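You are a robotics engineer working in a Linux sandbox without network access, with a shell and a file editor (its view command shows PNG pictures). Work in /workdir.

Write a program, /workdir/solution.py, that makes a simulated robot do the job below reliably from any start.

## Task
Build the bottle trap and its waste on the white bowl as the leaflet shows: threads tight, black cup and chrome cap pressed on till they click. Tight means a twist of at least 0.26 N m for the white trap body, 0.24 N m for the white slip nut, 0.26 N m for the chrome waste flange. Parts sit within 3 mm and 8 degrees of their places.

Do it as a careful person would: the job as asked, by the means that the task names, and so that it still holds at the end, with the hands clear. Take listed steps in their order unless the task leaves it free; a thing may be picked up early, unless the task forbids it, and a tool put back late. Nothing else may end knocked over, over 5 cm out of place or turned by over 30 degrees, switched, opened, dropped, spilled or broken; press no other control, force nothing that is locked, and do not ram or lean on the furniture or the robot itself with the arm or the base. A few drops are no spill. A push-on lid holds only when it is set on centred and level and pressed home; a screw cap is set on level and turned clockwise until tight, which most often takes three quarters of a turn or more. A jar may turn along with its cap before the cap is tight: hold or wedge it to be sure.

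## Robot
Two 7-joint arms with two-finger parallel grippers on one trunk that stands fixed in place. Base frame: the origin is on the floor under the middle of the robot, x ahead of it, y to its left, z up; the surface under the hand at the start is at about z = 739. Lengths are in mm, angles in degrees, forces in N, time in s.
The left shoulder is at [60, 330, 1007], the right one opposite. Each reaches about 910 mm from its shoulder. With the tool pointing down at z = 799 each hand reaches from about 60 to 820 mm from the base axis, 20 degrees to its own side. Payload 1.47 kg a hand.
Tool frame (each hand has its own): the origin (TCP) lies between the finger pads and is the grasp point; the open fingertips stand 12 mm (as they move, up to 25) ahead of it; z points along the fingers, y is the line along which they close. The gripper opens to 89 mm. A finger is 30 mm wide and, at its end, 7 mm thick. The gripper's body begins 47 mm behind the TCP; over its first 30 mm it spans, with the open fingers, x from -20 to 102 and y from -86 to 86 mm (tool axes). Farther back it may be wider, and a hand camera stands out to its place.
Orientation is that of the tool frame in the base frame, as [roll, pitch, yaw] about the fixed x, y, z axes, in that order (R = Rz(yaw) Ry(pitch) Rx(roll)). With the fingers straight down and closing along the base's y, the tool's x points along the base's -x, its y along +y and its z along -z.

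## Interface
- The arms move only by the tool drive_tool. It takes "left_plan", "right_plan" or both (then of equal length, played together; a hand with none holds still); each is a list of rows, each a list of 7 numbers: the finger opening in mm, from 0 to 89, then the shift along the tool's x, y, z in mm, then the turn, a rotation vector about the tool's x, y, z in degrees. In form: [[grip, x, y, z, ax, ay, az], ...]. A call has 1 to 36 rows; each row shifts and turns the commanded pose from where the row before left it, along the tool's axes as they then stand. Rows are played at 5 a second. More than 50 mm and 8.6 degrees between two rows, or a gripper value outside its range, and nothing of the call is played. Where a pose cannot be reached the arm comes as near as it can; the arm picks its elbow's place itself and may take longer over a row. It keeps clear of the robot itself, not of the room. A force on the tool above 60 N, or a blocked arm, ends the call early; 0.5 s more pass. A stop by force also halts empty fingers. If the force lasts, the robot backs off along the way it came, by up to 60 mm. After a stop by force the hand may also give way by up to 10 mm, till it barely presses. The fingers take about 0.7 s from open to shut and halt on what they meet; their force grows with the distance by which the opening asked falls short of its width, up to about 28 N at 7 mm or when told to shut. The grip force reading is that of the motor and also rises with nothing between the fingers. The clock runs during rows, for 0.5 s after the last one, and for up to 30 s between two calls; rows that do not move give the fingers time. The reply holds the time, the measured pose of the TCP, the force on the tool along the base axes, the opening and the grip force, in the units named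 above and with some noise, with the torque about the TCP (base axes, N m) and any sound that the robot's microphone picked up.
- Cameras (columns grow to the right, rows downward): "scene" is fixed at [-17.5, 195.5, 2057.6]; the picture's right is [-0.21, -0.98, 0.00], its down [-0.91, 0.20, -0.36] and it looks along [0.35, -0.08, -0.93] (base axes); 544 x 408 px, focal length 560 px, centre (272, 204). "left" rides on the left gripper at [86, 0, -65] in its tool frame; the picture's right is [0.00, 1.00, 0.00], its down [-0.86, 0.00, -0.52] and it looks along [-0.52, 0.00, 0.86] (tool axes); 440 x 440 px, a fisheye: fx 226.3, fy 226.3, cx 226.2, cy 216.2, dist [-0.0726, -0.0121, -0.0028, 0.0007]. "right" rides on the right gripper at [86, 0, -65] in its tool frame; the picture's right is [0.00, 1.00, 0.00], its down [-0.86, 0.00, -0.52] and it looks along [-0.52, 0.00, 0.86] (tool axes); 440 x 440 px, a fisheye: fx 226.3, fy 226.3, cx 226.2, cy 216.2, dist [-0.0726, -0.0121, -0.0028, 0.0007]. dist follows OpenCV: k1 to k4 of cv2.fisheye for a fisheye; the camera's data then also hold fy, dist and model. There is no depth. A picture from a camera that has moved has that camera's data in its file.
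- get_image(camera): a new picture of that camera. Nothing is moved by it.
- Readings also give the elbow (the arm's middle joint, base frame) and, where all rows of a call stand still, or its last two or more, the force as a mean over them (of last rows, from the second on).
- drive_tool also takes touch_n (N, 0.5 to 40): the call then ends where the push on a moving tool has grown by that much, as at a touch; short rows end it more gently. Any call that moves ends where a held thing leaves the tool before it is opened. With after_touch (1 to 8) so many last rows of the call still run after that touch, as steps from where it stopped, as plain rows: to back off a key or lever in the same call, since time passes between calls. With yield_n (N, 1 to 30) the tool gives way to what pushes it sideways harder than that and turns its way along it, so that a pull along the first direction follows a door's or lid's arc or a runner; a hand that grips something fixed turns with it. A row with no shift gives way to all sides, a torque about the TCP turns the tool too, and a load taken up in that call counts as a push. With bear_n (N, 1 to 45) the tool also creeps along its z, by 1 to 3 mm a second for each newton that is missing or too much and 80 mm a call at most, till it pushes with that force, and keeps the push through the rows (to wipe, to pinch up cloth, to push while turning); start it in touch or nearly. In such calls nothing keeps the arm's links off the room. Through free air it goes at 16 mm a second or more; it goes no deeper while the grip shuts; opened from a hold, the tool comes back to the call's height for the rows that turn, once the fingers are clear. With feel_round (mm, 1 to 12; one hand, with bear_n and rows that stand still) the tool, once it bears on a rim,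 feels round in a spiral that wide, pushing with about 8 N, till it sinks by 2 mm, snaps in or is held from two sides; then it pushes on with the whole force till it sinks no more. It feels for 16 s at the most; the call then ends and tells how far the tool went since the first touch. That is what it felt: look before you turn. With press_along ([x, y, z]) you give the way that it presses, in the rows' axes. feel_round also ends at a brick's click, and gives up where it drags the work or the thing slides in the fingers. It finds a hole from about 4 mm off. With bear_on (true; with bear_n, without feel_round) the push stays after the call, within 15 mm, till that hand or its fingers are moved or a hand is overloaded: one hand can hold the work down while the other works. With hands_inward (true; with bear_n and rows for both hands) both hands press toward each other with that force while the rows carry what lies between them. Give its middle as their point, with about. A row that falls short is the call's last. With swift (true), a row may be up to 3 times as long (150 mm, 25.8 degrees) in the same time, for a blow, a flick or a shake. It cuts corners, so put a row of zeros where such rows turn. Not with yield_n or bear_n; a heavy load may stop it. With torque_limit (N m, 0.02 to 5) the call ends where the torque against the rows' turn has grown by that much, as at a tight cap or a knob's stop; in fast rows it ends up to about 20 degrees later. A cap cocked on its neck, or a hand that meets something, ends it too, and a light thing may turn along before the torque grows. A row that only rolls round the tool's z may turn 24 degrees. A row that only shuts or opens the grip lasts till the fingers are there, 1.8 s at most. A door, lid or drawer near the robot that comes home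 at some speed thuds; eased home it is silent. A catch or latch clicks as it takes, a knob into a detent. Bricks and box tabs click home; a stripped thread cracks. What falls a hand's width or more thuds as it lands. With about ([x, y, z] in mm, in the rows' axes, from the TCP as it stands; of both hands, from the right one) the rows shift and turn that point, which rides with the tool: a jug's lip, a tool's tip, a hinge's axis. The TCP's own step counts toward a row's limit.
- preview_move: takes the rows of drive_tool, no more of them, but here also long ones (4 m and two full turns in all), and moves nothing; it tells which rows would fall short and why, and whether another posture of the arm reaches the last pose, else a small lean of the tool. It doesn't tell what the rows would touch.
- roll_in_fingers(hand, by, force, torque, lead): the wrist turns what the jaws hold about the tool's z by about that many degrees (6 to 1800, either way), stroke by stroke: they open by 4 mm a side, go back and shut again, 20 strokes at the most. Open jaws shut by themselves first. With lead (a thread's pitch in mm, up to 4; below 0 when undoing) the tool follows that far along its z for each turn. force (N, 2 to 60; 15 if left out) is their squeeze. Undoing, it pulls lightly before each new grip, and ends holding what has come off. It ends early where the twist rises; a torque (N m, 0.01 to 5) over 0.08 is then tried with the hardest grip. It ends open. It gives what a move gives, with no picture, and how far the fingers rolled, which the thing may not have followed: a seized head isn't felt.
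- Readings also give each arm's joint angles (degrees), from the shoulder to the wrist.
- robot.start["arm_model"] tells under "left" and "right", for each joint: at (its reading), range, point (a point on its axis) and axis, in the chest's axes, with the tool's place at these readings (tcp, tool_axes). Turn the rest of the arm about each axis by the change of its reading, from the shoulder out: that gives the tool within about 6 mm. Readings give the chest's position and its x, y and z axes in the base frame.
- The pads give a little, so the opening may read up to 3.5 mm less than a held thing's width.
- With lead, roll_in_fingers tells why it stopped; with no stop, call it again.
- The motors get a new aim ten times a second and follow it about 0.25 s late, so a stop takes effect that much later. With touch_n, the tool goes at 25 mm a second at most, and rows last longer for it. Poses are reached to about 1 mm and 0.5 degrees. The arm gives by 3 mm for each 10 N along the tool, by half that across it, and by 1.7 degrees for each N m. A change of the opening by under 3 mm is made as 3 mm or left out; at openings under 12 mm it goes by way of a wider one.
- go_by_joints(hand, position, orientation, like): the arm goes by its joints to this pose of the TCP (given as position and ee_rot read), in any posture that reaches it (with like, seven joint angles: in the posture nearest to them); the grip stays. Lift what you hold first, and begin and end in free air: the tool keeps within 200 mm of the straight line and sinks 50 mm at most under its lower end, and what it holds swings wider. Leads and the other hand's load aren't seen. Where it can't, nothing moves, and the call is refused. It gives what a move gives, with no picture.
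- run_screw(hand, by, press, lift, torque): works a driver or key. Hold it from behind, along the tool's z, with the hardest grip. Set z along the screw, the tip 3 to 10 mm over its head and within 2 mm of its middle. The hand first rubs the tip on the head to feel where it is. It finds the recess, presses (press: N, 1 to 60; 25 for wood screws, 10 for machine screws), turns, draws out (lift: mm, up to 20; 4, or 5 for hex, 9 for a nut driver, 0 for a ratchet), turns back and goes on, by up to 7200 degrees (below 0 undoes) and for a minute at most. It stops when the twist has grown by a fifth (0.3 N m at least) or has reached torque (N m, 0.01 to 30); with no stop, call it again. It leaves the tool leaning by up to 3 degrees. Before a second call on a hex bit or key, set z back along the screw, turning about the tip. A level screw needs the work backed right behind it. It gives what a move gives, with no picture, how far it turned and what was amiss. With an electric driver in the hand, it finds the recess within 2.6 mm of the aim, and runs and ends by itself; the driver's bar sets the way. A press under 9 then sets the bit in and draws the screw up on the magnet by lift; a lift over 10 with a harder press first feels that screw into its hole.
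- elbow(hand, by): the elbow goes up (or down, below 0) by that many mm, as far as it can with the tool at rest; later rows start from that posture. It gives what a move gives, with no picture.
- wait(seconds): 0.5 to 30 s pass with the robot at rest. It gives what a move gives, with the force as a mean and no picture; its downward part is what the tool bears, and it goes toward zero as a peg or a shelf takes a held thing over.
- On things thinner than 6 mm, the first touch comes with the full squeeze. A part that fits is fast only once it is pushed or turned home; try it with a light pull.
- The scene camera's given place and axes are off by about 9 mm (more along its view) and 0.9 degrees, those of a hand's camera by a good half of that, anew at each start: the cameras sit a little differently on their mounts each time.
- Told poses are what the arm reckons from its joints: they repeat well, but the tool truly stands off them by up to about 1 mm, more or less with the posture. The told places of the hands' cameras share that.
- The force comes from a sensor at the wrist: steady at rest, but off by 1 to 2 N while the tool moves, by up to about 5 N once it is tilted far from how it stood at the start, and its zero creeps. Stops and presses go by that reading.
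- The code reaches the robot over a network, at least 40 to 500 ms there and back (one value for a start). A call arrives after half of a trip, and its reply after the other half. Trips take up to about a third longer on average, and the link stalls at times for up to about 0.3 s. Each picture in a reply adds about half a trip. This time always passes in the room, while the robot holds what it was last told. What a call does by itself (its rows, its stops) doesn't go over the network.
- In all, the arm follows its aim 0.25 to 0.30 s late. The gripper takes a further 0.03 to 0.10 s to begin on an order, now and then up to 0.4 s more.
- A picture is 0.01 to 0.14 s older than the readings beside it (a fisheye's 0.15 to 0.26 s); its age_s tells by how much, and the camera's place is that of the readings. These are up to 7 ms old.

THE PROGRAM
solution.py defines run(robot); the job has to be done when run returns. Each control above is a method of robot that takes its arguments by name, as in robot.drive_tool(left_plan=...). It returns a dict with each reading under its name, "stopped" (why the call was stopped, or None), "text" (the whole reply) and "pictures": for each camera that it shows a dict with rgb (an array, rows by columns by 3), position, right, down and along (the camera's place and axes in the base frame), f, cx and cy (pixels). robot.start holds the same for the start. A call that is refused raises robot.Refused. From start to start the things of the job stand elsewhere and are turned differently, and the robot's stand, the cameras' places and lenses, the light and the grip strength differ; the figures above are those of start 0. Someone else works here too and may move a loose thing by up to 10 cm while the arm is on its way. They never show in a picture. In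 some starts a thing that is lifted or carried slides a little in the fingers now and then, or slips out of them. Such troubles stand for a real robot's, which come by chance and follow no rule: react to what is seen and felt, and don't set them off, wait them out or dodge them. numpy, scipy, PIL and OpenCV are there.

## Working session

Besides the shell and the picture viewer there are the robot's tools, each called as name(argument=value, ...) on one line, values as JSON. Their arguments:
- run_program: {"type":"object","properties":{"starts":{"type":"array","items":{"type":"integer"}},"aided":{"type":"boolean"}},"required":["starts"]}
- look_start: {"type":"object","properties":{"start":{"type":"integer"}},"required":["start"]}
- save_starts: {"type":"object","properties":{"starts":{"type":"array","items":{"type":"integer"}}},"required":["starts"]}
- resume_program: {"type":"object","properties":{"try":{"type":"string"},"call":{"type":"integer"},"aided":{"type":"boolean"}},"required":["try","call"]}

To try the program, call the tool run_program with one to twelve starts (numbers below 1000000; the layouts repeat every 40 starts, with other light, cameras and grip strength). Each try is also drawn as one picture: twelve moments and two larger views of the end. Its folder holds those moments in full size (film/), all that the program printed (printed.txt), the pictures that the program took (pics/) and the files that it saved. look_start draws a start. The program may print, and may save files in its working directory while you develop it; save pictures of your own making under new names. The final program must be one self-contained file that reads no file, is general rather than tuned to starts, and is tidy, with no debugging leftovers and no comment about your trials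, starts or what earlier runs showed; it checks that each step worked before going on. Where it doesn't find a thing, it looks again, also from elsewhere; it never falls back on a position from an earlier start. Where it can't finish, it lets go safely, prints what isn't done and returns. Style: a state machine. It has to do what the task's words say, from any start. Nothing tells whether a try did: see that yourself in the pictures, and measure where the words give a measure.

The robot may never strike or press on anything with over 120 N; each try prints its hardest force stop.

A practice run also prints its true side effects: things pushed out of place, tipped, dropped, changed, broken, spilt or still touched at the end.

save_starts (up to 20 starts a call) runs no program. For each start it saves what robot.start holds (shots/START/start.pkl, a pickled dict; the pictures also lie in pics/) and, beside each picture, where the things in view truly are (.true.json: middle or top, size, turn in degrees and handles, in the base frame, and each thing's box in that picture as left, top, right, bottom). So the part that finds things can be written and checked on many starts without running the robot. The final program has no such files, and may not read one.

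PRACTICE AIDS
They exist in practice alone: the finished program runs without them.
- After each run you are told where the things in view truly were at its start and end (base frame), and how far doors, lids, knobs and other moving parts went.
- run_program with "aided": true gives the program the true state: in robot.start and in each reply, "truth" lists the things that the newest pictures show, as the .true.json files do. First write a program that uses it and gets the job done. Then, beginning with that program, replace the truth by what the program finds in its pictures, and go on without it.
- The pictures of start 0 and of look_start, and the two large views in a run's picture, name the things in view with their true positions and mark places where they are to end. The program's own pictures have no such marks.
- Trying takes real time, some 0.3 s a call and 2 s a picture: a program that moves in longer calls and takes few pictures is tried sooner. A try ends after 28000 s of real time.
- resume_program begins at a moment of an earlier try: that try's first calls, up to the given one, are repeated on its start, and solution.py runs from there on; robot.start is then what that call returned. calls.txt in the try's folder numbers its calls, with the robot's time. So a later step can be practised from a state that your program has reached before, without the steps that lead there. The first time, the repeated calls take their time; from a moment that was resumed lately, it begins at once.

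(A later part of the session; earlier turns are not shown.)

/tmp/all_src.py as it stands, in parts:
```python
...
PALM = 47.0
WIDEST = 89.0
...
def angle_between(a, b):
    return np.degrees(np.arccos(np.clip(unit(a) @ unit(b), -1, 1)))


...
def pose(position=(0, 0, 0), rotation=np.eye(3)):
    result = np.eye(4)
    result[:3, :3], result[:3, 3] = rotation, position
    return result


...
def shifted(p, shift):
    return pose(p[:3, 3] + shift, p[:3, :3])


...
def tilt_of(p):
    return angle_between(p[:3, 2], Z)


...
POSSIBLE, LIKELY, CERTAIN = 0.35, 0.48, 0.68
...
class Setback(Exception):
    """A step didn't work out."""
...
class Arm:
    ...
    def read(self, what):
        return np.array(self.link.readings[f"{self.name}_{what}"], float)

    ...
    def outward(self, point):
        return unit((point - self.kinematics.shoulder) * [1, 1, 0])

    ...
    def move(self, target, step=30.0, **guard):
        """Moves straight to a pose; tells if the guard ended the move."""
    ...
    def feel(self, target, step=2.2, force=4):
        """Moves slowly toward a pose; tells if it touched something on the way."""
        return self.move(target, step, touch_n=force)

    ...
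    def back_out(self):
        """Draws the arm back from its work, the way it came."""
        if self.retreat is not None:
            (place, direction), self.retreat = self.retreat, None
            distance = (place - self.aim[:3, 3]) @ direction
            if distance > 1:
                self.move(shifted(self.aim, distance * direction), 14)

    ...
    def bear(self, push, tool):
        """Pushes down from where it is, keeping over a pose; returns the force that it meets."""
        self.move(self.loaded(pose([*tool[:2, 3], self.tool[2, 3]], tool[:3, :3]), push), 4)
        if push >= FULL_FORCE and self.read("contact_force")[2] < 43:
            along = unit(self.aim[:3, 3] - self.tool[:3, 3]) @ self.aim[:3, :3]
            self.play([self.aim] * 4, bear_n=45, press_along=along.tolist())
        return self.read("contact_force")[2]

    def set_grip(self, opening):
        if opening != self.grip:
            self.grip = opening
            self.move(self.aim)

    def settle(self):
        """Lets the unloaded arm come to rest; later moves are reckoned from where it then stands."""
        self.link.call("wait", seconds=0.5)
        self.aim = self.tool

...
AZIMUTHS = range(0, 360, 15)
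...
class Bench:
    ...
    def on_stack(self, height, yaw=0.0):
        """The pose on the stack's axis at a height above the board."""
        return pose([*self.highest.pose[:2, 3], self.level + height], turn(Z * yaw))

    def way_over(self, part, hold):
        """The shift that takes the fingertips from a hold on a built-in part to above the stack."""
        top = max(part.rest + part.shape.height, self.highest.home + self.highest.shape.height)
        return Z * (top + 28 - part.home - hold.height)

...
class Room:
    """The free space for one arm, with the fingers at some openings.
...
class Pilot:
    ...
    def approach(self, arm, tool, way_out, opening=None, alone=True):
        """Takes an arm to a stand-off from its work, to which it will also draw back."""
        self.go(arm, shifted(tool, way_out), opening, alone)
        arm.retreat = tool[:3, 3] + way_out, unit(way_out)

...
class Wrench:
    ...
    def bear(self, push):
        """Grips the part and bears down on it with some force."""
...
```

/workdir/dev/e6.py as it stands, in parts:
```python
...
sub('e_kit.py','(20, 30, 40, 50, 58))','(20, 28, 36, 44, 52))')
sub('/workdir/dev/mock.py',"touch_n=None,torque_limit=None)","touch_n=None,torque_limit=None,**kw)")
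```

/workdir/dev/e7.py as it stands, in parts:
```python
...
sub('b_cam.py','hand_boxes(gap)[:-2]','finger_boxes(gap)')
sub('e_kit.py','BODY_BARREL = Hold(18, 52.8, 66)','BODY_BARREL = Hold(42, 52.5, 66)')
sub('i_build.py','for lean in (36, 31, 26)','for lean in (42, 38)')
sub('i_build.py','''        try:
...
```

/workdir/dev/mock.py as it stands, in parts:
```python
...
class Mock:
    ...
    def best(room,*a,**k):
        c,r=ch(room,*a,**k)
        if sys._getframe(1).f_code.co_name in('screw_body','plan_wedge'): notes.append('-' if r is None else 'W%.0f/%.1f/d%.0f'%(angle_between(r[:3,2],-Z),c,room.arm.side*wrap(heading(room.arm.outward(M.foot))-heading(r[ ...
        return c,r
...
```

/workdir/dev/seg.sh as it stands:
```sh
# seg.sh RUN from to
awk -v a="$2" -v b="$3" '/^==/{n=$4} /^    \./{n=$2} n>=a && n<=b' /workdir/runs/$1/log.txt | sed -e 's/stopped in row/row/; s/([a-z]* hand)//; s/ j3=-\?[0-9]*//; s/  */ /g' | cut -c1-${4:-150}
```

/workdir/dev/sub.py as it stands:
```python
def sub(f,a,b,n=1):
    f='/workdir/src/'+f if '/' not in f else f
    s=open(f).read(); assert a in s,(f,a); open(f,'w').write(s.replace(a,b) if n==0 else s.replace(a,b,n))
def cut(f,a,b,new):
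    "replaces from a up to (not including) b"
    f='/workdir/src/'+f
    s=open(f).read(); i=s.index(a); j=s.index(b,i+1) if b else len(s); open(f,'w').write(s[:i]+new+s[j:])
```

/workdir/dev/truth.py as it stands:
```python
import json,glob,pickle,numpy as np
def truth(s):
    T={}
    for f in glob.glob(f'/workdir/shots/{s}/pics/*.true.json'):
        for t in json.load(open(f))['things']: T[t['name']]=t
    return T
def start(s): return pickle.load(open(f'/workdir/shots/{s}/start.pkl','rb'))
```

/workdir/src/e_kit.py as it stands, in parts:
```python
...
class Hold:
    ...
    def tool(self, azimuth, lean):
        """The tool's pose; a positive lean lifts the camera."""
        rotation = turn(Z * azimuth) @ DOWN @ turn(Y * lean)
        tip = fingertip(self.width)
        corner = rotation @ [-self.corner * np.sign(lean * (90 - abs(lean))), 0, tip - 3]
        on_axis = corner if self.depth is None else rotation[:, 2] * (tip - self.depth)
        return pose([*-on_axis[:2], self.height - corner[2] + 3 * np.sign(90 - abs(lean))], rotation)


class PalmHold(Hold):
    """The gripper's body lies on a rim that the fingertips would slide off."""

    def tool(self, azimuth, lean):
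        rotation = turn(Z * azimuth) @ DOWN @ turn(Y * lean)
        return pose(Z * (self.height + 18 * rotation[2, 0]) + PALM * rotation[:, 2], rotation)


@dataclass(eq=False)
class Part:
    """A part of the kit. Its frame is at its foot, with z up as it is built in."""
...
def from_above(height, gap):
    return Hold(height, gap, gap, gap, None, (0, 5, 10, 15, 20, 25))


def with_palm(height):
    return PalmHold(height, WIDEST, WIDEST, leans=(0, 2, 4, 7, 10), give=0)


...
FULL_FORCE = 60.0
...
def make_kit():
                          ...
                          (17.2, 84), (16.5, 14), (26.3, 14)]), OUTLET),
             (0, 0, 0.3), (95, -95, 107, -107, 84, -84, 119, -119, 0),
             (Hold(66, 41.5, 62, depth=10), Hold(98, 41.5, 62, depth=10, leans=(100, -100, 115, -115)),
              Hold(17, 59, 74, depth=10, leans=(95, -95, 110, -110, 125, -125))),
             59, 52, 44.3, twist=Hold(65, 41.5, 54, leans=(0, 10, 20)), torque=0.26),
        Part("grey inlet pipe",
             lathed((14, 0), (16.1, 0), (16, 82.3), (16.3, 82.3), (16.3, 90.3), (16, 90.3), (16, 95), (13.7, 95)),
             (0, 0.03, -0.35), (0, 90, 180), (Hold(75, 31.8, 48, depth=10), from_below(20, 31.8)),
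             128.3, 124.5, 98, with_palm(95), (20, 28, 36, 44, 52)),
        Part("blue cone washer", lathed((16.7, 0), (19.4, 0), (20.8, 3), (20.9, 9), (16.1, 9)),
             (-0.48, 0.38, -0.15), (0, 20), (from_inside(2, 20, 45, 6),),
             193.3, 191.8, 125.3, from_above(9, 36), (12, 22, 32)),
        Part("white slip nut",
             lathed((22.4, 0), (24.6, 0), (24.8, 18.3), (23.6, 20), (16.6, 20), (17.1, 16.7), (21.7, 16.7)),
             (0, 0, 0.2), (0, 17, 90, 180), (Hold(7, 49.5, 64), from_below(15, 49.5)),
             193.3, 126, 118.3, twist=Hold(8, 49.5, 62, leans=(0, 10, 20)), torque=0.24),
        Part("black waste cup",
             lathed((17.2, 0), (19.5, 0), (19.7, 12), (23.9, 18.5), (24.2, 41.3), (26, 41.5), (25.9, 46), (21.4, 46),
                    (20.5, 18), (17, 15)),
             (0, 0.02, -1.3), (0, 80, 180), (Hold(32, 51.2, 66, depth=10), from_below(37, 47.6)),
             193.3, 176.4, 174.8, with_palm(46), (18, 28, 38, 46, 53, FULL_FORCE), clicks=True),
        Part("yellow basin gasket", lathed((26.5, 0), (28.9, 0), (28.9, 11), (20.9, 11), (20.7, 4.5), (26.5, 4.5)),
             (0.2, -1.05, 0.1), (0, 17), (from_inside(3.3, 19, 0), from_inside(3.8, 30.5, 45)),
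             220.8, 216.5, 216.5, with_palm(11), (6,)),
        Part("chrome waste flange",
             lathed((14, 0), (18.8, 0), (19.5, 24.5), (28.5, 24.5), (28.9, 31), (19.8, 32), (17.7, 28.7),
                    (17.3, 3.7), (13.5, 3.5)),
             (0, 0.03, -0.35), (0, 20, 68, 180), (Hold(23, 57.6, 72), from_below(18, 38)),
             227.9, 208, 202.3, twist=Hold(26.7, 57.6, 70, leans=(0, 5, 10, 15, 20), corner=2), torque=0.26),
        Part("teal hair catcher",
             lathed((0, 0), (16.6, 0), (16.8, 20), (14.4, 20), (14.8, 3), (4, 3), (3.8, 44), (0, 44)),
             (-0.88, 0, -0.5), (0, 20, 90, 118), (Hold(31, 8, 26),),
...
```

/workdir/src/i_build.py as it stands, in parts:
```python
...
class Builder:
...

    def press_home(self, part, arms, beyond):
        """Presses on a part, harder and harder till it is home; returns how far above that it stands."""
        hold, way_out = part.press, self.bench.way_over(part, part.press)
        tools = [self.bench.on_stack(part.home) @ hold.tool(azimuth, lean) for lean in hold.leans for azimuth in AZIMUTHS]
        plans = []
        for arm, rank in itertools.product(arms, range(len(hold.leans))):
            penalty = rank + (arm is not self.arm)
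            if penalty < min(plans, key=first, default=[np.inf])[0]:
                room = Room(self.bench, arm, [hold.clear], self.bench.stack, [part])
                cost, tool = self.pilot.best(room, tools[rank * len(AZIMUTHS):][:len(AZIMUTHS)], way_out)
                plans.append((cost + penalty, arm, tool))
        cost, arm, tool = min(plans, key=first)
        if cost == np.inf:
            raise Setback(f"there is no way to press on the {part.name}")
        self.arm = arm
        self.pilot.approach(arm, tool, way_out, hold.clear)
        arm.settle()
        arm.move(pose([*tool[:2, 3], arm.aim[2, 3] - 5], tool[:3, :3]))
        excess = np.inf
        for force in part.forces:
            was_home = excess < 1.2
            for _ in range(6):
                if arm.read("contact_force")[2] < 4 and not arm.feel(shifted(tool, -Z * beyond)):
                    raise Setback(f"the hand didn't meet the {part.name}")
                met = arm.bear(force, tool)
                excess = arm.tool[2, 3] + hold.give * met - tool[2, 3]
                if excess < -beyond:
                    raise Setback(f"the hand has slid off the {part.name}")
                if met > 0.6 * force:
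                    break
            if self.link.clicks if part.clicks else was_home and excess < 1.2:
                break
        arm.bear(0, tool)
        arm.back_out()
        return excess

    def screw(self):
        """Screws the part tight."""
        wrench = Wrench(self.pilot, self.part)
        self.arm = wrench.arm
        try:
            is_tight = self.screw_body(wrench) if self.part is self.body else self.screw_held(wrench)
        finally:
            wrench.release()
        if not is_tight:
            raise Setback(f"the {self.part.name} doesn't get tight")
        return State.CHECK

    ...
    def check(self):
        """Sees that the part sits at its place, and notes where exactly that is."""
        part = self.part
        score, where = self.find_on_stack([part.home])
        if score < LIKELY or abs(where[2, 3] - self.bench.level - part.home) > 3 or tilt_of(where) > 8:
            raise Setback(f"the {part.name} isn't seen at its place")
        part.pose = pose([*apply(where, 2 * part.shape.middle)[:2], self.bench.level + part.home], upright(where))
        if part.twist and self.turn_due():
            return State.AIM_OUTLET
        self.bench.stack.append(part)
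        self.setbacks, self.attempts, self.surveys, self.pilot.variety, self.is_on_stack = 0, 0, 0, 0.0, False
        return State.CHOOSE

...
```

```bash
cd /workdir/dev; cat > /tmp/ed.py <<'EOF'
from sub import *
sub('e_kit.py','with_palm(11), (6,))','with_palm(11), (6, 9, 14, 20))')
sub('e_kit.py','from_above(9, 36), (12, 22, 32))','from_above(9, 36), (9, 14, 22, 32))')
sub('e_kit.py','with_palm(95), (20, 28, 36, 44, 52))','with_palm(95), (20, 28, 36, 44, 52, FULL_FORCE))')
cut('i_build.py','    def press_home(','    def screw(self)','''    def press_home(self, part, arms, beyond):
        """Presses on a part, harder and harder till it is home; returns how far above that it stands."""
        hold, way_out = part.press, self.bench.way_over(part, part.press)
        arm, tool = self.plan_press(part, arms, way_out)
        self.arm = arm
        self.pilot.approach(arm, tool, way_out, hold.clear)
        arm.settle()
        arm.move(pose([*tool[:2, 3], arm.aim[2, 3] - 5], tool[:3, :3]))
        excess = np.inf
        for force in part.forces:
            was_home, excess = excess < 1.2, self.press_with(force, hold, tool, beyond)
            if excess < -beyond or (self.link.clicks if part.clicks else was_home and excess < 1.2):
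                break
        arm.bear(0, tool)
        if abs(splay := arm.gap - hold.clear) > 3:
            arm.set_grip(np.clip(arm.gap + 8 * np.sign(splay), 0, WIDEST))
        arm.back_out()
        if excess < -beyond:
            raise Setback(f"the hand has passed by the {part.name}")
        return excess

    def plan_press(self, part, arms, way_out):
        """The arm and the pose to press with, as upright as can be."""
        hold, plans = part.press, []
        for arm, (rank, lean) in itertools.product(arms, enumerate(hold.leans)):
            penalty = rank + (arm is not self.arm)
            if penalty < min(plans, key=first, default=[np.inf])[0]:
                tools = [self.bench.on_stack(part.home) @ hold.tool(azimuth, lean) for azimuth in AZIMUTHS]
                tools = [tool for tool in tools if hold.stays_on(tool, arm.outward(tool[:3, 3]))]
                cost, tool = self.pilot.best(Room(self.bench, arm, [hold.clear], self.bench.stack, [part]),
                                             tools, way_out)
                plans.append((cost + penalty, arm, tool))
        cost, arm, tool = min(plans, key=first)
        if cost == np.inf:
            raise Setback(f"there is no way to press on the {part.name}")
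        return arm, tool

    def press_with(self, force, hold, tool, beyond):
        """Follows a part down with some force, as long as it gives way; returns how far above a pose that ends."""
        arm, excess = self.arm, np.inf
        for _ in range(8):
            if arm.read("contact_force")[2] < 4 and not arm.feel(shifted(tool, -Z * beyond)):
                return -np.inf
            before = arm.tool[2, 3]
            met = arm.bear(force, tool)
            excess = arm.tool[2, 3] + hold.give * met - tool[2, 3]
            if excess < -beyond or (met > 0.6 * force and (excess < 1.2 or before - arm.tool[2, 3] < 2)):
                break
        return excess

''')
sub('e_kit.py','''        return pose([*-on_axis[:2], self.height - corner[2] + 3 * np.sign(90 - abs(lean))], rotation)
''','''        return pose([*-on_axis[:2], self.height - corner[2] + 3 * np.sign(90 - abs(lean))], rotation)

    def stays_on(self, tool, drift):
        """If the hand stays on a rim that it presses while the loaded arm drifts in some direction."""
        return abs(tool[:3, 1] @ drift) < 0.3
''')
sub('e_kit.py','''        return pose(Z * (self.height + 18 * rotation[2, 0]) + PALM * rotation[:, 2], rotation)
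''','''        return pose(Z * (self.height + 18 * rotation[2, 0]) + PALM * rotation[:, 2], rotation)

    def stays_on(self, tool, drift):
        return True
''')
sub('i_build.py','''        if score < LIKELY or abs(where[2, 3] - self.bench.level - part.home) > 3 or tilt_of(where) > 8:
''','''        excess = where[2, 3] - self.bench.level - part.home
        if score < LIKELY or not -4 < excess < 2 + 0.15 * self.setbacks or tilt_of(where) > 4 + 0.5 * self.setbacks:
''')
EOF
PYTHONPATH=. python3 /tmp/ed.py; cat allmock.sh; cat mock.py | head -120
```

```text
cd /workdir/dev; export OMP_NUM_THREADS=1
python3 mock.py $(seq 0 2 39) > /tmp/m1 2>&1 &
python3 mock.py $(seq 1 2 39) > /tmp/m2 2>&1; wait
cat /tmp/m1 /tmp/m2 | sort -n | sed -E 's/ (seal|pipe|nut|cup|gasket|flange|catcher|cap):[lr]0( |$)/ /g; s/ (seal|pipe|nut|cup|gasket|flange|catcher|cap):[lr]0( |$)/ /g; s/washer:[lr]45 //' | cut -c1-420
import lib
from lib import *
from truth import truth,start
import traceback
def true_pose(p,t,bench):
    c=np.array(t['centre']); sh=p.shape
    if 'body' in p.name:
        Rs=[turn(Z*t['yaw'])@turn(Y*10)@turn(X*t['tilt']*s) for s in (1,-1)]; R=Rs[(int(c[0])+int(os.environ.get("FLIP",0)))%2]
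        W=pose(c-R@[14,0,42],R)
    elif t['tilt']<3: return pose([c[0],c[1],t['foot_top_z'][0]])
    else:
        Ws=[pose(c-(R:=turn(Z*y)@turn(X*t['tilt']))@sh.middle,R) for y in range(0,360,10)]
        W=max(Ws,key=lambda W:(lambda s:(s[:,2]-bench.floor(s)).min())(apply(W,sh.skin)))
    s=apply(W,sh.skin); return shifted(W,-Z*min(0,(s[:,2]-bench.floor(s)).min()))
class Mock:
    class Refused(Exception): pass
    def __init__(s,n):
        s.start=start(n); s.r=dict(s.start); s.t=0; s.calls=0; s.pics=0; T=truth(n); s.T=T
        s.foot=np.array(T['white trap bowl']['centre'])-Z*28; b=T['trap parts board']
        s.board=pose([*b['centre'][:2],s.foot[2]],turn(Z*b['yaw'])); s.w=Bench(); s.w.board=s.board; s.w.half_size=np.array([319,149.]); s.w.level=s.foot[2]
        s.P={p.name:true_pose(p,T[p.name],s.w) for p in s.w.kit}
        l=T.get('trap leaflet') or dict(centre=apply(s.board,[0,300,0]),yaw=b['yaw'])
        g=np.mgrid[-222:223:12,0:340:12,0:1].reshape(3,-1).T
        s.leaf=apply(pose([*l['centre'][:2],s.foot[2]-9],turn(Z*l['yaw']))@pose([0,-96,0],turn(X*54)),g)
    def bind(s,B):
        s.B=B; s.aim={a.name:a.told_tool for a in B.pilot.arms}; s.A={a.name:a for a in B.pilot.arms}
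    def put(s,h,P,q,stop=None,F=0,tq=0):
        s.r=dict(s.r); s.calls+=1; s.t+=.7
        s.r.update({h+'_position':P[:3,3].tolist(),h+'_ee_rot':Rotation.from_matrix(P[:3,:3]).as_euler('xyz',degrees=True).tolist(),h+'_joint angles':q.tolist(),'stopped':stop,'text':'heard: snap' if F>25 else '',h+'_contact_force':[0,0,F],h+'_wrist_torque':[0,0,tq]}); return s.r
    def wait(s,seconds): s.t+=.7; s.calls+=1; return dict(s.r,stopped=None)
    def get_image(s,camera):
        s.pics+=1; s.calls+=1; P=s.A[camera].told_tool; p=dict(s.start['pictures'][camera]); R=P[:3,:3]
        p.update(position=apply(P,CAMERA),right=R@Y,down=R@[-.857,0,-.515],along=R@[-.515,0,.857]); return dict(text='',pictures={camera:p})
    def go_by_joints(s,hand,position,orientation,like):
        P=pose(position,Rotation.from_euler('xyz',orientation,degrees=True).as_matrix()); s.aim[hand]=P; s.t+=1+np.abs(like-s.A[hand].joints).max()/60; return s.put(hand,P,np.array(like))
    def depth(s,a,P):
        B=s.B; p=B.part; st=B.state
        if a is not B.arm: return 16-norm((apply(P,[-14,0,fingertip(43)-1])-s.foot)[:2]) if st=='screw' and p is B.body else -9
        if st=='set_on' and a.load: return s.foot[2]+p.rest-(P@a.load.in_tool)[2,3] if norm((P@a.load.in_tool)[:2,3]-s.foot[:2])<5 else -9
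        if st in('set_down','finish') and a.load: return s.foot[2]-apply(P@a.load.in_tool,p.shape.skin)[:,2].min()
        if st in('press','calibrate'):
            p=B.bowl if st=='calibrate' else p
            if isinstance(p.press,PalmHold): return s.foot[2]+p.home+p.shape.height-apply(P,[-18,0,-47])[2]
            return s.foot[2]+p.home+p.shape.height-(apply(P,[-12,0,fingertip(a.gap)-3])[2]-3)
        return -9
    def drive_tool(s,left_plan=None,right_plan=None,touch_n=None,torque_limit=None,**kw):
        h='left' if left_plan else 'right'; a=s.A[h]; q=a.joints; stop=None; tq=0; ang=0
        assert len(left_plan or right_plan)<=36
        for row in left_plan or right_plan:
            assert norm(np.array(row[1:4]))<=50 and (norm(np.array(row[4:]))<=8.6 or (row[1:6]==[0]*5 and abs(row[6])<=24)),row
            old=s.aim[h]; s.aim[h]=P=old@pose(row[1:4],turn(row[4:])); s.t+=max(.2,norm(np.array(row[1:4]))/25*bool(touch_n)); g=row[0]
            k=a.kinematics; st=k.strain; k.strain=lambda j:0; q2=k.solve(P,q); del k.strain
            if q2 is None: print('  UNREACH',s.B.state,h,P[:3,3]); q2=q
            if np.any(q2<k.low) or np.any(q2>k.high): print('  LIMIT',s.B.state,q2)
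            q=q2; ang+=wrap(heading(old[:3,1])-heading(P[:3,1]))
            if s.B.state=='screw' and a is s.B.arm and g==0 and not s.pointing: tq=.03+max(0,s.B.part.turned+ang-1130)*.05
            if touch_n and s.depth(a,P)>0: stop='as was asked'; break
            if torque_limit and tq>torque_limit: stop='asked'; break
        d=max(0,s.depth(a,P)); P=shifted(P,Z*d*(1 if stop else .945))
        if stop: s.aim[h]=P; d=0
        if g==0 and s.r[h+'_finger_gap']>0:
            g=s.width.get(h,0)
        s.r[h+'_finger_gap']=g
        return s.put(h,P,q,stop,d*2.2,tq)
def main(n,verbose=False):
    M=Mock(n); M.pointing=False; L=vars(lib)
    L['find_bowl']=lambda *a:M.foot.copy(); L['guess_mount']=lambda *a:M.foot.copy(); L['fit_mount']=lambda *a:(.9,M.foot.copy())
    L['find_board']=lambda *a:M.board; L['find_leaflet']=lambda *a:M.leaf
    L['find_outlet']=lambda *a:(.9,heading(B.body.pose[:3,0])); L['find_parts']=lambda parts,*a:{p:M.P[p.name] if p.pose is None else p.pose for p in parts}
    L['refine']=L['rated_fit']=lambda p,v,g,*a,**k:(.9,g); L['fit_pose']=lambda p,v,g,*a,**k:(g,.9)
    B=Builder(M); M.bind(B); notes=[]; M.width={}
    def has(a,hold):
        if a.grip==0: M.width[a.name]=M.r[a.name+'_finger_gap']=a.link.readings[a.name+'_finger_gap']=hold.width
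        return True
    Arm.has=has
    def route(room,starts,ends):
        starts,ends=list(starts),list(ends)
        try: return Pilot._route(room,starts,ends)
        except Setback:
            if verbose:
                a=room.arm; print('ROUTE',B.state,'from',a.tool[:3,3],a.joints,'clear',room.clearance(a.tool,a.joints),'foot',M.foot)
                for n,l in (('start',starts),('end',ends)):
                    for d,P,q in l[:8]: print('   ',n,d,P[:3,3],q)
            raise
    B.pilot._route=route
    ch=B.pilot.best
    def best(room,*a,**k):
        c,r=ch(room,*a,**k)
        if sys._getframe(1).f_code.co_name in('screw_body','plan_wedge'): notes.append('-' if r is None else 'W%.0f/%.1f/d%.0f'%(angle_between(r[:3,2],-Z),c,room.arm.side*wrap(heading(room.arm.outward(M.foot))-heading(r[:3,2]))))
        return c,r
    B.pilot.best=best
    for st in State:
        def w(name=st.name.lower(),f=getattr(B,st.name.lower())):
            if name=='choose' and len(B.bench.stack)>=int(os.environ.get('STOP',99)): B.bench.stack=B.bench.kit; return None
            B.state=name; t0=time.process_time(); c0=M.calls; s0=M.t
            if not B.arm.load: M.width={}
            try: r=f()
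            except Setback as e:
                if verbose: traceback.print_exc(limit=-5)
                notes.append(f'!{name}({B.part and B.part.name.split()[-1]}): {e}'); raise
            finally:
                if verbose: print(name,B.part and B.part.name,B.arm.name,'cpu %.1f calls %d t %.0f'%(time.process_time()-t0,M.calls-c0,M.t-s0))
            if name=='grasp': l=B.arm.load; notes.append('%s:%s%d%s'%(B.part.name.split()[-1],B.arm.name[0],angle_between(l.grasp[:3,2],-Z)*np.sign(l.grasp[2,0])+.01,'*' if r is State.SET_DOWN else ''))
            return r
        setattr(B,st.name.lower(),w)
    t0=time.process_time(); L['print']=lambda *a:None
    B.run()
    seen=[]; [seen.append(x) for x in notes if x not in seen]
    print(n,'OK' if not B.bench.loose else 'FAIL','cpu %.0f t %.0f calls %d pics %d'%(time.process_time()-t0,M.t,M.calls,M.pics),' '.join(seen),flush=True)
    return B,M
if __name__=='__main__':
    v='-v' in sys.argv
    for n in sys.argv[1:]:
        if n!='-v': main(int(n),v)
```

```bash
cd /workdir/dev; cat > /tmp/ed.py <<'EOF'
from sub import *
sub('/workdir/dev/mock.py','''    B.pilot.best=best
''','''    B.pilot.best=best
    pp=B.plan_press
    def plan_press(p,*a):
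        arm,tool=pp(p,*a); le=angle_between(tool[:3,2],-Z)
        if le>1: notes.append('P%s/%s%.0f'%(p.name.split()[-1],arm.name[0],le))
        return arm,tool
    B.plan_press=plan_press
''')
EOF
PYTHONPATH=. python3 /tmp/ed.py; cat lib.py; export OMP_NUM_THREADS=1; (python3 mock.py 3 6 > /tmp/a1 2>&1 &  python3 mock.py 35 28 > /tmp/a2 2>&1; wait); cat /tmp/a1 /tmp/a2 | cut -c1-400
```

```text
# loads the sources into one namespace
import glob,sys,pickle,time,os
_src=''.join(open(f).read() for f in sorted(glob.glob('/workdir/src/*.py')))
open('/tmp/all_src.py','w').write(_src)
exec(compile(_src,'/tmp/all_src.py','exec'))
np.set_printoptions(precision=2,suppress=True,linewidth=170)
cv2.setNumThreads(1)
def overlay(view,items,scale=4,half=60,hiders=()):
    c=view.project(apply(items[0][1],items[0][0].middle)); x0,y0=int(c[0])-half,int(c[1])-half
    M=np.array([[1/scale,0,x0],[0,1/scale,y0]])
    im=cv2.warpAffine(view.rgb,M,(2*half*scale,2*half*scale),flags=cv2.WARP_INVERSE_MAP|cv2.INTER_CUBIC)
    im=(255*(im.clip(0,255)/255)**.75).astype(np.uint8)
    for sh,P in items:
        m=EdgeMatch(view,sh,inverse(view.camera)@P,2,hiders)
        if not m.count: continue
        for p,o in zip(m.pixels,m.outline):
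            cv2.circle(im,(int(round((p[0]-x0)*scale)),int(round((p[1]-y0)*scale))),1,(255,0,0) if o else (0,255,255),-1)
    return im
def save(ims,cols,f='/workdir/dev/v.png'):
    ims=list(ims)
    while len(ims)%cols: ims.append(0*ims[0])
    cv2.imwrite(f,np.vstack([np.hstack(ims[i:i+cols]) for i in range(0,len(ims),cols)])[...,::-1])
3 OK cpu 49 t 1049 calls 690 pics 102 Pbowl/r10 seal:l0 body:l100 W38/2.4/d32 pipe:l20 washer:l45 nut:l10 cup:r-44 gasket:r45 flange:l20 catcher:l30 cap:l20 Pcap/l15
6 OK cpu 50 t 1043 calls 687 pics 102 seal:r0 body:l75 W38/4.0/d21 pipe:r20 washer:l45 nut:r20 cup:r20 gasket:l45 flange:l20 catcher:l20 cap:l20 Pcap/l10
35 OK cpu 51 t 1147 calls 746 pics 102 Pbowl/r10 seal:l0 body:l-44 - W38/6.5/d-24 pipe:l20 Ppipe/l2 washer:l45 Pwasher/l15 nut:l10 cup:r30 Pcup/l2 gasket:l45 flange:l20 catcher:l30 cap:r30 Pcap/r25
28 OK cpu 55 t 1127 calls 728 pics 102 Pbowl/l10 seal:r0 body:r-59 - W38/3.2/d-24 pipe:l20 washer:l45 Pwasher/r10 nut:r10 cup:l20 gasket:r45 flange:r20 catcher:r20 cap:r20 Pcap/r15
```

```bash
cd /workdir/dev; sh seg.sh 038_start1002 266 290 170 | grep -v "^ \. " | head -24; echo; sh seg.sh 038_start1035 126 150 170 | head -40
```

```text
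== check body 267 501s real 888
 outlet 0.44 yaw 287 true [605.0, -10.0, 845.0] z44 yaw-74 t0 bowl yaw-169 t0 body yaw-74
CHECK: the white trap body isn't seen at its place
== recover body 274 510s real 896
== inspect body 274 510s real 896
 outlet 0.59 yaw 287 true [605.0, -10.0, 845.0] z44 yaw-74 t0 bowl yaw-169 t0 body yaw-74
 fit find_on_stack body 0.78 moved [-0.7 3.8 0. ] true [605.0, -10.0, 845.0] z44 yaw-74 t0 err [ 0.1 -0.1 0.5] t0.2 yaw-73 bowl yaw-169 t0 body yaw-74
 fit find_on_stack body 0.78 moved [-0.8 3.8 -5.8] true [605.0, -10.0, 845.0] z44 yaw-74 t0 err [ 0.2 -0.1 0.6] t0.2 yaw-73 bowl yaw-169 t0 body yaw-74
 fit find_on_stack body 0.65 moved [-0.4 4.5 -8.5] true [605.0, -10.0, 845.0] z44 yaw-74 t0 err [ 0.5 -0.8 3.5] t1.8 yaw-73 bowl yaw-169 t0 body yaw-74
 fit find_on_stack body 0.51 moved [-0.4 3.7 -2.8] true [605.0, -10.0, 845.0] z44 yaw-74 t0 err [ 0.5 -2.5 14.8] t3.1 yaw-73 bowl yaw-169 t0 body yaw-74
== screw body 280 519s real 905
 wrench left 0 4.606833952421766 292.60683395242177
 twist 0.01 turned 1362

 . 126 226s l reach_in<grasp 10 [558.7 120.2 772.2] F [ 0.1 -0.1 -0.1] Tz 0.01 g 0.0 
 . 127 227s l set_grip<grasp 1 [558.4 120.4 772.1] F [ 0. 0. -0.2] Tz 0.01 g 18.5 
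 . 128 228s l back_out<grasp 4 [557.7 120.4 820.3] F [0.1 0. 0.1] Tz 0.01 g 18.5 
 fit see_load seal 0.87 moved [-0.1 -0.1 0.1] true [558.0, 120.0, 798.0] z48 yaw-68 t0 err [ 0.3 0.4 -0.3] t0.5 yaw0
 fit see_load seal 0.89 moved [0.4 0.1 0.7] true [558.0, 120.0, 798.0] z48 yaw-68 t0 err [0.7 0.6 0.3] t0.3 yaw0
 fit see_load seal 0.89 moved [0.4 0.1 0.7] true [558.0, 120.0, 798.0] z48 yaw-68 t0 err [0.7 0.6 0.3] t0.3 yaw0
 load left lean 0 State.SET_ON
== set_on seal 130 230s real 301
 . 131 232s l go<approach 3 [558.4 120.2 899.8] F [-0.1 0. -0.7] Tz 0.01 g 18.5 
 . 132 234s l go<approach J [684.9 30.2 883.7] F [-0.4 0.1 0.2] Tz 0.00 g 18.5 dq0
 . 133 235s l go<approach 3 [684.5 30.3 843.5] F [0.2 0.3 0.2] Tz -0.01 g 18.5 
 fit see_load seal 0.40 moved [-0. 0.1 0.1] true [685.0, 30.0, 821.0] z72 yaw-113 t0 err [-0.2 0.1 0.1] t1.1 yaw-45
 fit see_load seal 0.44 moved [ 0.5 -0.2 0.9] true [685.0, 30.0, 821.0] z72 yaw-113 t0 err [ 0.3 -0.1 0.9] t0.7 yaw-45
 fit see_load seal 0.44 moved [ 0.5 -0.2 0.9] true [685.0, 30.0, 821.0] z72 yaw-113 t0 err [ 0.3 -0.1 0.9] t0.7 yaw-45
SET_ON: the green bowl seal isn't seen in the fingers
== recover seal 135 236s real 312
 . 136 238s l back_out<recover 2 [684.8 30.4 861.4] F [ 0.2 0.2 -0.4] Tz 0.00 g 18.5 
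== set_down seal 136 238s real 314
 . 137 240s l go<approach 2 [684.9 30.9 920.9] F [-0.1 0.1 -0.4] Tz 0.01 g 18.5 
 . 138 242s l go<approach J [576.4 197.9 926.5] F [-0.1 0.1 -0.2] Tz 0.01 g 18.5 dq1
 . 139 243s l go<approach 5 [576.9 197.9 846.1] F [ 0.1 -0.2 0.1] Tz 0.01 g 18.5 
 . 140 244s l set_down<run 2 [576. 198.3 820.3] F [ 0. -0.1 -0.1] Tz 0.01 g 18.5 
 . 141 250s l set_down<run 24 [576.1 198.2 771.6] F [-0.2 0.1 -0.1] Tz 0.01 g 18.5 row 24 : TOUCH
 . 142 252s l set_grip<let_go 1 [576.1 198.1 771.6] F [-0.1 0. 0. ] Tz 0.02 g 0.0 
 . 143 253s l back_out<let_go 4 [576. 198. 819.8] F [0.2 0. 0. ] Tz 0.01 g 0.0 
== choose seal 143 253s real 333
== locate seal 143 253s real 333
 . 144 255s l go<look_at J [576.5 197.9 840.4] F [-0.1 0.4 0.2] Tz 0.02 g 0.0 dq1
 . 147 259s l go<look_at J [576.6 197.4 840.9] F [-0.2 0. 0. ] Tz 0.01 g 0.0 dq3
 refine seal 0.85 true [577.0, 198.0, 750.0] z-0 yaw-85 t0 err [-0.5 0.8 -0.4] t0.0 yaw-15
 fit is_at seal 0.84 moved [-0.1 -0.2 -0. ] true [577.0, 198.0, 750.0] z-0 yaw-85 t0 err [-0.6 0.7 -0.4] t0.0 yaw-15
== grasp seal 149 260s real 341
 . 150 263s l set_grip<go 1 [576.7 197.6 840.9] F [-0.1 -0.1 0. ] Tz 0.01 g 40.0 
```

```bash
cd /workdir/dev; sh seg.sh 038_start1002 180 268 150 | grep -v "twist\|fit \|set_grip<\(bear\|release\)\|bear<\|go_round" | tail -42; grep -n "board" ../runs/038_start1002/log.txt | cut -c1-250; grep -n "find_outlet" -A22 ../src/e_search.py | head -40
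```

```text
 . 203 367s l turn<run_on 36 [601. -0.3 893.2] F [ 1.7 1.7 17.5] Tz 0.01 g 41.8 
 . 209 385s l turn<run_on 36 [601.1 -0.3 891.1] F [ 2. 0.1 16.9] Tz 0.03 g 42.1 
 . 215 403s l turn<run_on 36 [601.1 -0.4 889.2] F [ 2.2 0.2 17.1] Tz 0.02 g 42.1 
 . 221 414s l turn<run_on 4 [601.3 -0.6 889. ] F [ 0.1 0. 15. ] Tz 0.02 g 41.8 
 . 222 420s l turn<run_on 36 [600.9 0.3 888.7] F [0.1 0.3 0.8] Tz -0.01 g 41.8 row 26 : the torque grew by the amount asked
 . 223 422s l turn<screw_body 6 [602.3 -0.8 891.8] F [-0.3 0.1 -1.1] Tz 0.00 g 41.8 
 . 227 427s l set_grip<change_hold 1 [602.2 -1. 891.6] F [-0.1 0. 0.3] Tz 0.00 g 65.9 
 . 228 429s l reach_in<descend 5 [601.9 -0.9 867. ] F [-0.1 -0.1 0.6] Tz 0.01 g 65.9 
 . 230 432s r set_grip<go 1 [ 360.2 -441.7 1086.9] F [0.8 0. 0.2] Tz 0.01 g 42.8 
 . 231 434s r go<approach J [ 546.1 -101.8 903.7] F [-0.7 -0.2 0.6] Tz -0.04 g 42.8 dq1
 . 232 436s r go<approach 7 [610.6 -72.1 833.8] F [-0.8 -0.1 0.8] Tz -0.06 g 42.8 
 . 233 439s r reach_in<screw_body 9 [607.3 -49.4 796.4] F [-1. -0.3 0.8] Tz -0.07 g 42.8 
 . 234 441s r screw_body<screw 7 [606.7 -40.9 796.2] F [-0.4 -0.5 0.6] Tz -0.06 g 43.6 row 7 : TOUCH
 . 236 446s r screw_body<screw 7 [606.8 -37. 796.4] F [ 5.2 -15.2 0.6] Tz -0.35 g 44.3 
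 . 237 447s l turn<nip 1 [601.8 3.2 867.8] F [-6.1 7.8 17.1] Tz 0.35 g 51.5 
 . 238 449s l turn<nip 1 [601.7 2.7 867.9] F [-5.3 6.7 14.1] Tz 0.18 g 51.5 
 . 239 450s l turn<nip 1 [601.7 2.8 867.8] F [-5.3 6.2 14. ] Tz 0.23 g 51.5 
 . 240 451s l turn<nip 1 [601.9 3.3 867.8] F [-3.6 5.2 13.3] Tz 0.30 g 51.5 
 . 241 452s l turn<nip 1 [601.8 3. 867.8] F [-5.2 7. 14.1] Tz 0.33 g 51.5 
 . 242 453s l turn<nip 1 [601.9 2.9 867.8] F [-4.8 6.9 14. ] Tz 0.40 g 51.5 
 . 243 455s l turn<nip 1 [601.9 2.8 867.8] F [-4.4 6.3 13.5] Tz 0.27 g 51.5 
 . 244 456s l turn<nip 1 [602. 3.3 867.7] F [-5.5 5.9 14.1] Tz 0.35 g 51.5 
 . 245 457s l turn<nip 1 [602.1 3.4 867.7] F [-5. 6.4 13.5] Tz 0.49 g 51.5 
 . 246 458s l turn<nip 1 [602.2 3.4 867.7] F [-4.5 6.2 13.4] Tz 0.56 g 51.5 
 . 247 460s r screw_body<screw 6 [606.8 -47.9 796.5] F [-1. -0.2 0.6] Tz -0.07 g 42.8 row 6 : the held thing left the tool
 . 248 461s r screw_body<screw 1 [607.3 -49.2 796.3] F [-1.1 -0.1 0.6] Tz -0.08 g 42.8 
 . 249 463s r back_out<go 4 [610.5 -76.5 830.3] F [-0.9 -0.2 0.6] Tz -0.06 g 42.8 
 . 250 465s r go<park 4 [ 546.8 -105.6 900.2] F [-0.9 -0.4 0.8] Tz -0.06 g 42.8 
 . 251 467s r go<park J [ 360.8 -441.3 1087.4] F [0.5 0.1 0.2] Tz 0.01 g 42.8 dq1
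== check body 253 470s real 845
 . 254 472s l back_out<go 6 [602.3 -0.3 946.6] F [-0.2 -0.1 0.3] Tz -0.01 g 65.9 
 . 255 474s l go<look_at J [601.7 -0.4 942. ] F [-0.3 -0.2 0.3] Tz 0.00 g 65.9 dq1
 . 258 479s l go<look_at J [601.6 -1.1 942.5] F [-0.5 -0.2 0.7] Tz 0.00 g 65.9 dq1
 outlet 0.73 yaw 103 true [598.0, 15.0, 845.0] z44 yaw105 t0 bowl yaw10 t0 body yaw105
== aim_outlet body 260 480s real 854
 . 261 484s l set_grip<go 1 [601.6 -1.1 942.4] F [-0.6 -0.1 0.5] Tz -0.01 g 54.0 
 . 262 489s l go<approach J [602.2 -0.4 946.6] F [-0.3 -0.1 0.1] Tz 0.00 g 54.0 dq1
 wrench left 0 4.606833952421766 292.60683395242177
 . 263 492s l reach_in<descend 11 [601.1 -1.1 891.7] F [-0.6 -0.2 0.4] Tz 0.01 g 54.0 
 . 265 499s l turn<aim_outlet 23 [601.4 -0.6 892.7] F [0.5 1.2 2.9] Tz 0.02 g 41.8 
== check body 267 501s real 888
 . 268 503s l back_out<go 4 [601.4 -0.9 946.2] F [-0.5 -0.4 -0.2] Tz 0.00 g 54.0 
8:   board [556.  -4. 748.] -85.99999999999964 {'name': 'trap parts board', 'centre': [557.0, -4.0, 762.0], 'size': [640.0, 300.0, 25.0], 'yaw': -86.0, 'tilt': 0, 'foot_top_z': [750.0, 775.0]}
47:   board [556.    0.  759.2] -85.99999999999964 {'name': 'trap parts board', 'centre': [557.0, -4.0, 762.0], 'size': [640.0, 300.0, 25.0], 'yaw': -86.0, 'tilt': 0, 'foot_top_z': [750.0, 775.0]}
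144:def find_outlet(views, seat, hiders):
145-    """How sure it is that the outlet of a body is seen, and its direction."""
146-    shape, to_cameras = Shape(Lathe(OUTLET.section)), [inverse(view.camera) for view in views]
147-
148-    def fitted(yaw):
149-        x, score = fit_edges([(view, shape) for view in views],
150-                             lambda x: to_cameras @ seat @ pose(x[:3], turn(Z * (yaw + x[3]))) @ OUTLET.frame,
151-                             (0.3, 0.3, 2, 8), 5, hiders, 3.0)
152-        return score, yaw + x[3]
153-
154-    return max(map(fitted, range(0, 360, 12)))
155-
156-
157-def find_bowl(bowl, view, near):
158-    """Where the bowl's foot seems to be in a view whose camera is not calibrated yet, or None."""
159-    edge_map = EdgeMap([view], near - [35, 35, 24], near + [35, 35, 81])
160-    fits = [rated_fit(bowl, [view], guess, (6, 6, 9, 0, 0, 0), hiders=[(HOLDER, guess)])
161-            for _, guess in edge_map.candidates(bowl.shape, 0, near[2] + np.arange(-24, 25, 3))]
162-    score, where = max(((score / (1 + ((where[2, 3] - near[2]) / 30) ** 6), where) for score, where in fits), key=first)
163-    return where[:3, 3] if score > POSSIBLE else None
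164-
165-
166-def guess_mount(views, feet):
```

```bash
cd /workdir/src; cat c_shape.py d_fit.py
```

```text
# ------------------------------------------------------------------ shapes

class Lathe:
    """A solid of revolution; its section is a ring of (radius, height) corners."""

    CELL, PAD = 0.25, 4.0

    def __init__(self, section, frame=np.eye(4)):
        self.section, self.frame = np.array(section, float), frame
        self.low = self.section[:, 1].min() - self.PAD
        cells = (self.section - [0, self.low]) / self.CELL
        self.grid = np.zeros((cells.max(axis=0)[::-1] + self.PAD / self.CELL).astype(int), np.uint8)
        cv2.fillPoly(self.grid, [np.round(cells).astype(np.int32)], 1)

    def contains(self, points):
        local = apply(inverse(self.frame), points)
        column = (np.hypot(local[..., 0], local[..., 1]) / self.CELL + 0.5).astype(int)
        row = ((local[..., 2] - self.low) / self.CELL + 0.5).astype(int)
        rows, columns = self.grid.shape
        return self.grid[np.clip(row, 0, rows - 1), np.minimum(column, columns - 1)] > 0

    def contours(self, eye, spacing):
        """Points, tangents and outward normals of its rims, and of its flanks from an eye."""
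        eye = apply(inverse(self.frame), eye)
        steps = np.roll(self.section, -1, axis=0) - self.section
        normals = unit(steps[:, ::-1] * [1, -1])
        found = []
        for corner, step, normal, before in zip(self.section, steps, normals, np.roll(normals, 1, axis=0)):
            if corner[0] > 1:
                angles = np.linspace(0, 2 * np.pi, int(2 * np.pi * corner[0] / spacing) + 2)[:-1]
                radial = np.column_stack([np.cos(angles), np.sin(angles), 0 * angles])
                mean = unit(normal + before)
                found.append((radial * corner[0] + Z * corner[1], np.cross(Z, radial),
                              radial * mean[0] + Z * mean[1], np.full(len(angles), normal @ before < 0.6)))
            cosine = (normal @ corner - normal[1] * eye[2]) / (normal[0] * np.hypot(*eye[:2]) + 1e-9)
            count = int(norm(step) / spacing + 0.3)
            if abs(cosine) < 1 and count and corner[0] + step[0] / 2 > 1:
                line = corner + step * (np.arange(count)[:, None] + 0.5) / count
                for side in (1, -1):
                    radial = turn(Z * (heading(eye) + side * np.degrees(np.arccos(cosine)))) @ X
                    plane = np.array([radial, Z])
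                    found.append((line @ plane, np.tile(unit(step) @ plane, (count, 1)),
                                  np.tile(normal @ plane, (count, 1)), np.ones(count, bool)))
        points, tangents, outward, sharp = (np.concatenate(column) for column in zip(*found))
        rotation = self.frame[:3, :3].T
        return apply(self.frame, points), tangents @ rotation, outward @ rotation, sharp


class Shape:
    """A rigid thing made of solids of revolution."""

    def __init__(self, *lathes):
        self.lathes, self.is_round = lathes, len(lathes) == 1
        self.skin = np.concatenate([self._skin(lathe) for lathe in lathes])
        self.radius, self.height = lathes[0].section.max(axis=0)
        self.middle = Z * self.height / 2
        self.extent = norm(self.skin - self.middle).max()

    @staticmethod
    def _skin(lathe, spacing=6):
        points = []
        for a, b in zip(lathe.section, np.roll(lathe.section, -1, axis=0)):
            for radius, height in np.linspace(a, b, int(norm(b - a) / spacing) + 2)[:-1]:
                angles = np.linspace(0, 2 * np.pi, int(2 * np.pi * radius / spacing) + 2)[:-1]
                points += [(radius * np.cos(t), radius * np.sin(t), height) for t in angles]
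        return apply(lathe.frame, points)

    def contains(self, points):
        return np.any([lathe.contains(points) for lathe in self.lathes], axis=0)

    def blocks(self, points, directions, nearest=0.8):
        """Which rays run into the shape."""
        steps = np.arange(nearest, 2 * self.extent, 1.5)[:, None]
        return self.contains(points[:, None] + steps * directions[:, None]).any(axis=1)

    def hides(self, points, eye):
        """Which points it hides from an eye."""
        sight = unit(eye - points)
        way = np.sum((self.middle - points) * sight, axis=1, keepdims=True)
        hidden = (norm(points + way * sight - self.middle) < self.extent) & (way[:, 0] > -self.extent)
        hidden[hidden] = self.blocks((points + np.maximum(way - self.extent, 0) * sight)[hidden], sight[hidden])
        return hidden

    def edges(self, eye, spacing):
        """What an eye sees of it: edge points, the way across each, and if it is on the outline."""
        columns = zip(*(lathe.contours(eye, spacing) for lathe in self.lathes))
        points, tangents, outward, sharp = (np.concatenate(column) for column in columns)
        sight = unit(eye - points)
        seen = ~self.blocks(points + 0.45 * outward, sight, 0)
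        points, tangents, outward, sharp, sight = (a[seen] for a in (points, tangents, outward, sharp, sight))
        across = unit(np.cross(tangents, sight))
        across *= np.where(np.sum(across * outward, axis=1) < 0, -1, 1)[:, None]
        outline = ~self.blocks(points + 0.45 * across, -sight, -3)
        crowded = self.blocks(points + 1.5 * across, sight) & outline
        keep = (outline | sharp) & ~crowded
        return points[keep], across[keep], outline[keep]

    def face(self, eye):
        """Some points of its skin that an eye sees."""
        points = self.skin[::len(self.skin) // 150 + 1]
        return points[~self.blocks(points, unit(eye - points), 1.5)]

    def resting(self, tilt):
        """Its pose as it lies at a tilt with its middle over the origin; a side branch sinks till it rests, too."""
        attitude = turn(Y * (0 if self.is_round or tilt % 180 == 0 else 10)) @ turn(X * tilt)
        return pose(-attitude @ self.middle * [1, 1, 0] - Z * (self.skin @ attitude[2]).min(), attitude)


# --------------------------------------------------------- fitting outlines

def in_sight(view, points, hiders):
    """Which points a view shows, past some hiders: pairs of a shape and its pose."""
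    seen = view.sees(points)
    for shape, where in hiders:
        seen[seen] = ~shape.hides(apply(inverse(where), points[seen]), apply(inverse(where), view.eye))
    return seen


class EdgeMatch:
    """The edges of one shape in one view, with the picture's steps across each."""

    STEP = 0.5

    def __init__(self, view, shape, in_camera, reach, hiders=(), spacing=2.0):
        self.view = view
        world = view.camera @ in_camera
        eye = inverse(in_camera)[:3, 3]
        spacing *= max(1, norm(eye - shape.middle) / 200)
        points, across, outline = shape.edges(eye, spacing)
        seen = in_sight(view, apply(world, points), hiders) & view.sees(apply(world, points + 1.2 * across))
        self.points, self.outline = points[seen], outline[seen]
        self.count = len(self.points)
        if not self.count:
            return
        self.pixels = view.pixels(apply(in_camera, self.points))
        along = np.cross(across[seen], unit(eye - self.points))
        tangent = unit(view.pixels(apply(in_camera, self.points + 0.1 * along)) - self.pixels)
        self.normals = tangent[:, ::-1] * [1, -1]
        self.offsets = np.arange(-reach, reach + self.STEP / 2, self.STEP)
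        spots = np.arange(-reach - 2, reach + 2 + self.STEP / 2, self.STEP)
        line = self.pixels[:, None] + spots[:, None] * self.normals[:, None]
        colours = sum(view.sample(line + slide * tangent[:, None], interpolation=cv2.INTER_CUBIC)
                      for slide in (-1, 0, 1)) / 3
        slope = norm(colours[:, 2:] - colours[:, :-2])
        level = np.sqrt(norm(colours[:, 4:-4]) / 200 + 0.1)
        before, here, after = slope[:, 2:-4], slope[:, 3:-3], slope[:, 4:-2]
        peak = (here >= before) & (here > after)
        self.places = self.offsets + peak * self.STEP * (after - before) / (4 * here - 2 * (before + after) + 1e-6)
        strength = np.maximum(here / level - 2.5, 0) * peak
        self.strength = strength / (strength + 20)

    def moved(self, in_camera):
        """How far each point has moved across its edge in the picture."""
        return np.sum((self.view.pixels(apply(in_camera, self.points)) - self.pixels) * self.normals, axis=1)

    def pull(self, in_camera, blur):
        """For each point, the way to the likeliest step near it, and a weight."""
        way = self.places - self.moved(in_camera)[:, None]
        likelihood = self.strength ** 2 * np.exp(-0.5 * (way / blur) ** 2)
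        total = likelihood.sum(axis=1) + 1e-9
        weight = total / (total + 0.08) * np.where(self.outline, 1, 0.4)
        return (likelihood * way).sum(axis=1) / total, weight

    def support(self, in_camera):
        """For each point, how clearly the picture has an edge right there."""
        way = self.places - self.moved(in_camera)[:, None]
        return (np.minimum(3 * self.strength, 1) * np.exp(-0.5 * way ** 2)).max(axis=1)


def fit_edges(pairs, layout, spread, reach, hiders=(), spacing=2.0):
    """Finds the unknowns for which shapes best cover the edges in their views.

    pairs holds (view, shape); layout(x) gives each shape's pose in its camera.
    The unknowns x are expected within spread of zero, the edges within reach
    pixels. Returns x and the share of the edges that the pictures bear out.
    """
    spread = np.maximum(spread, 1e-3)
    x = np.zeros(len(spread))
    blurs = [max(reach / 2, 1.0)]
    while blurs[-1] > 1:
        blurs.append(max(blurs[-1] / 2, 1.0))
    for blur in blurs + [0.7]:
        matches = [EdgeMatch(view, shape, where, round(2 * blur + 1.5), hiders, spacing)
                   for (view, shape), where in zip(pairs, layout(x))]
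        if sum(match.count for match in matches) < 12:
            return x, 0.0

        def each(method, values, *more):
            return [method(match, where, *more) for match, where in zip(matches, layout(values)) if match.count]

        slopes = np.column_stack([np.concatenate(each(EdgeMatch.moved, x + 0.02 * step)) / 0.02
                                  for step in np.eye(len(x))])
        prior = (max(blur, 3) / spread) ** 2
        for _ in range(5):
            way, weight = (np.concatenate(column) for column in zip(*each(EdgeMatch.pull, x, blur)))
            weighted = slopes.T * weight
            x = x + np.linalg.solve(weighted @ slopes + np.diag(prior), weighted @ way - prior * x)
    support = np.concatenate(each(EdgeMatch.support, x))
    weight = np.concatenate([np.where(match.outline, 1, 0.4) for match in matches if match.count])
    return x, float(support @ weight / weight.sum())


def fit_pose(shape, views, guess, spread, reach, hiders=(), axes=np.eye(3), spacing=2.0):
    """Refines a shape's pose; spread is the doubt along and about the given axes."""
    middle = apply(guess, shape.middle)
    to_cameras = [inverse(view.camera) for view in views]

    def placed(x):
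        return shifted(turned(guess, turn(axes @ x[3:]), middle), axes @ x[:3])

    x, score = fit_edges([(view, shape) for view in views], lambda x: to_cameras @ placed(x),
                         spread, reach, hiders, spacing)
    return placed(x), score
```

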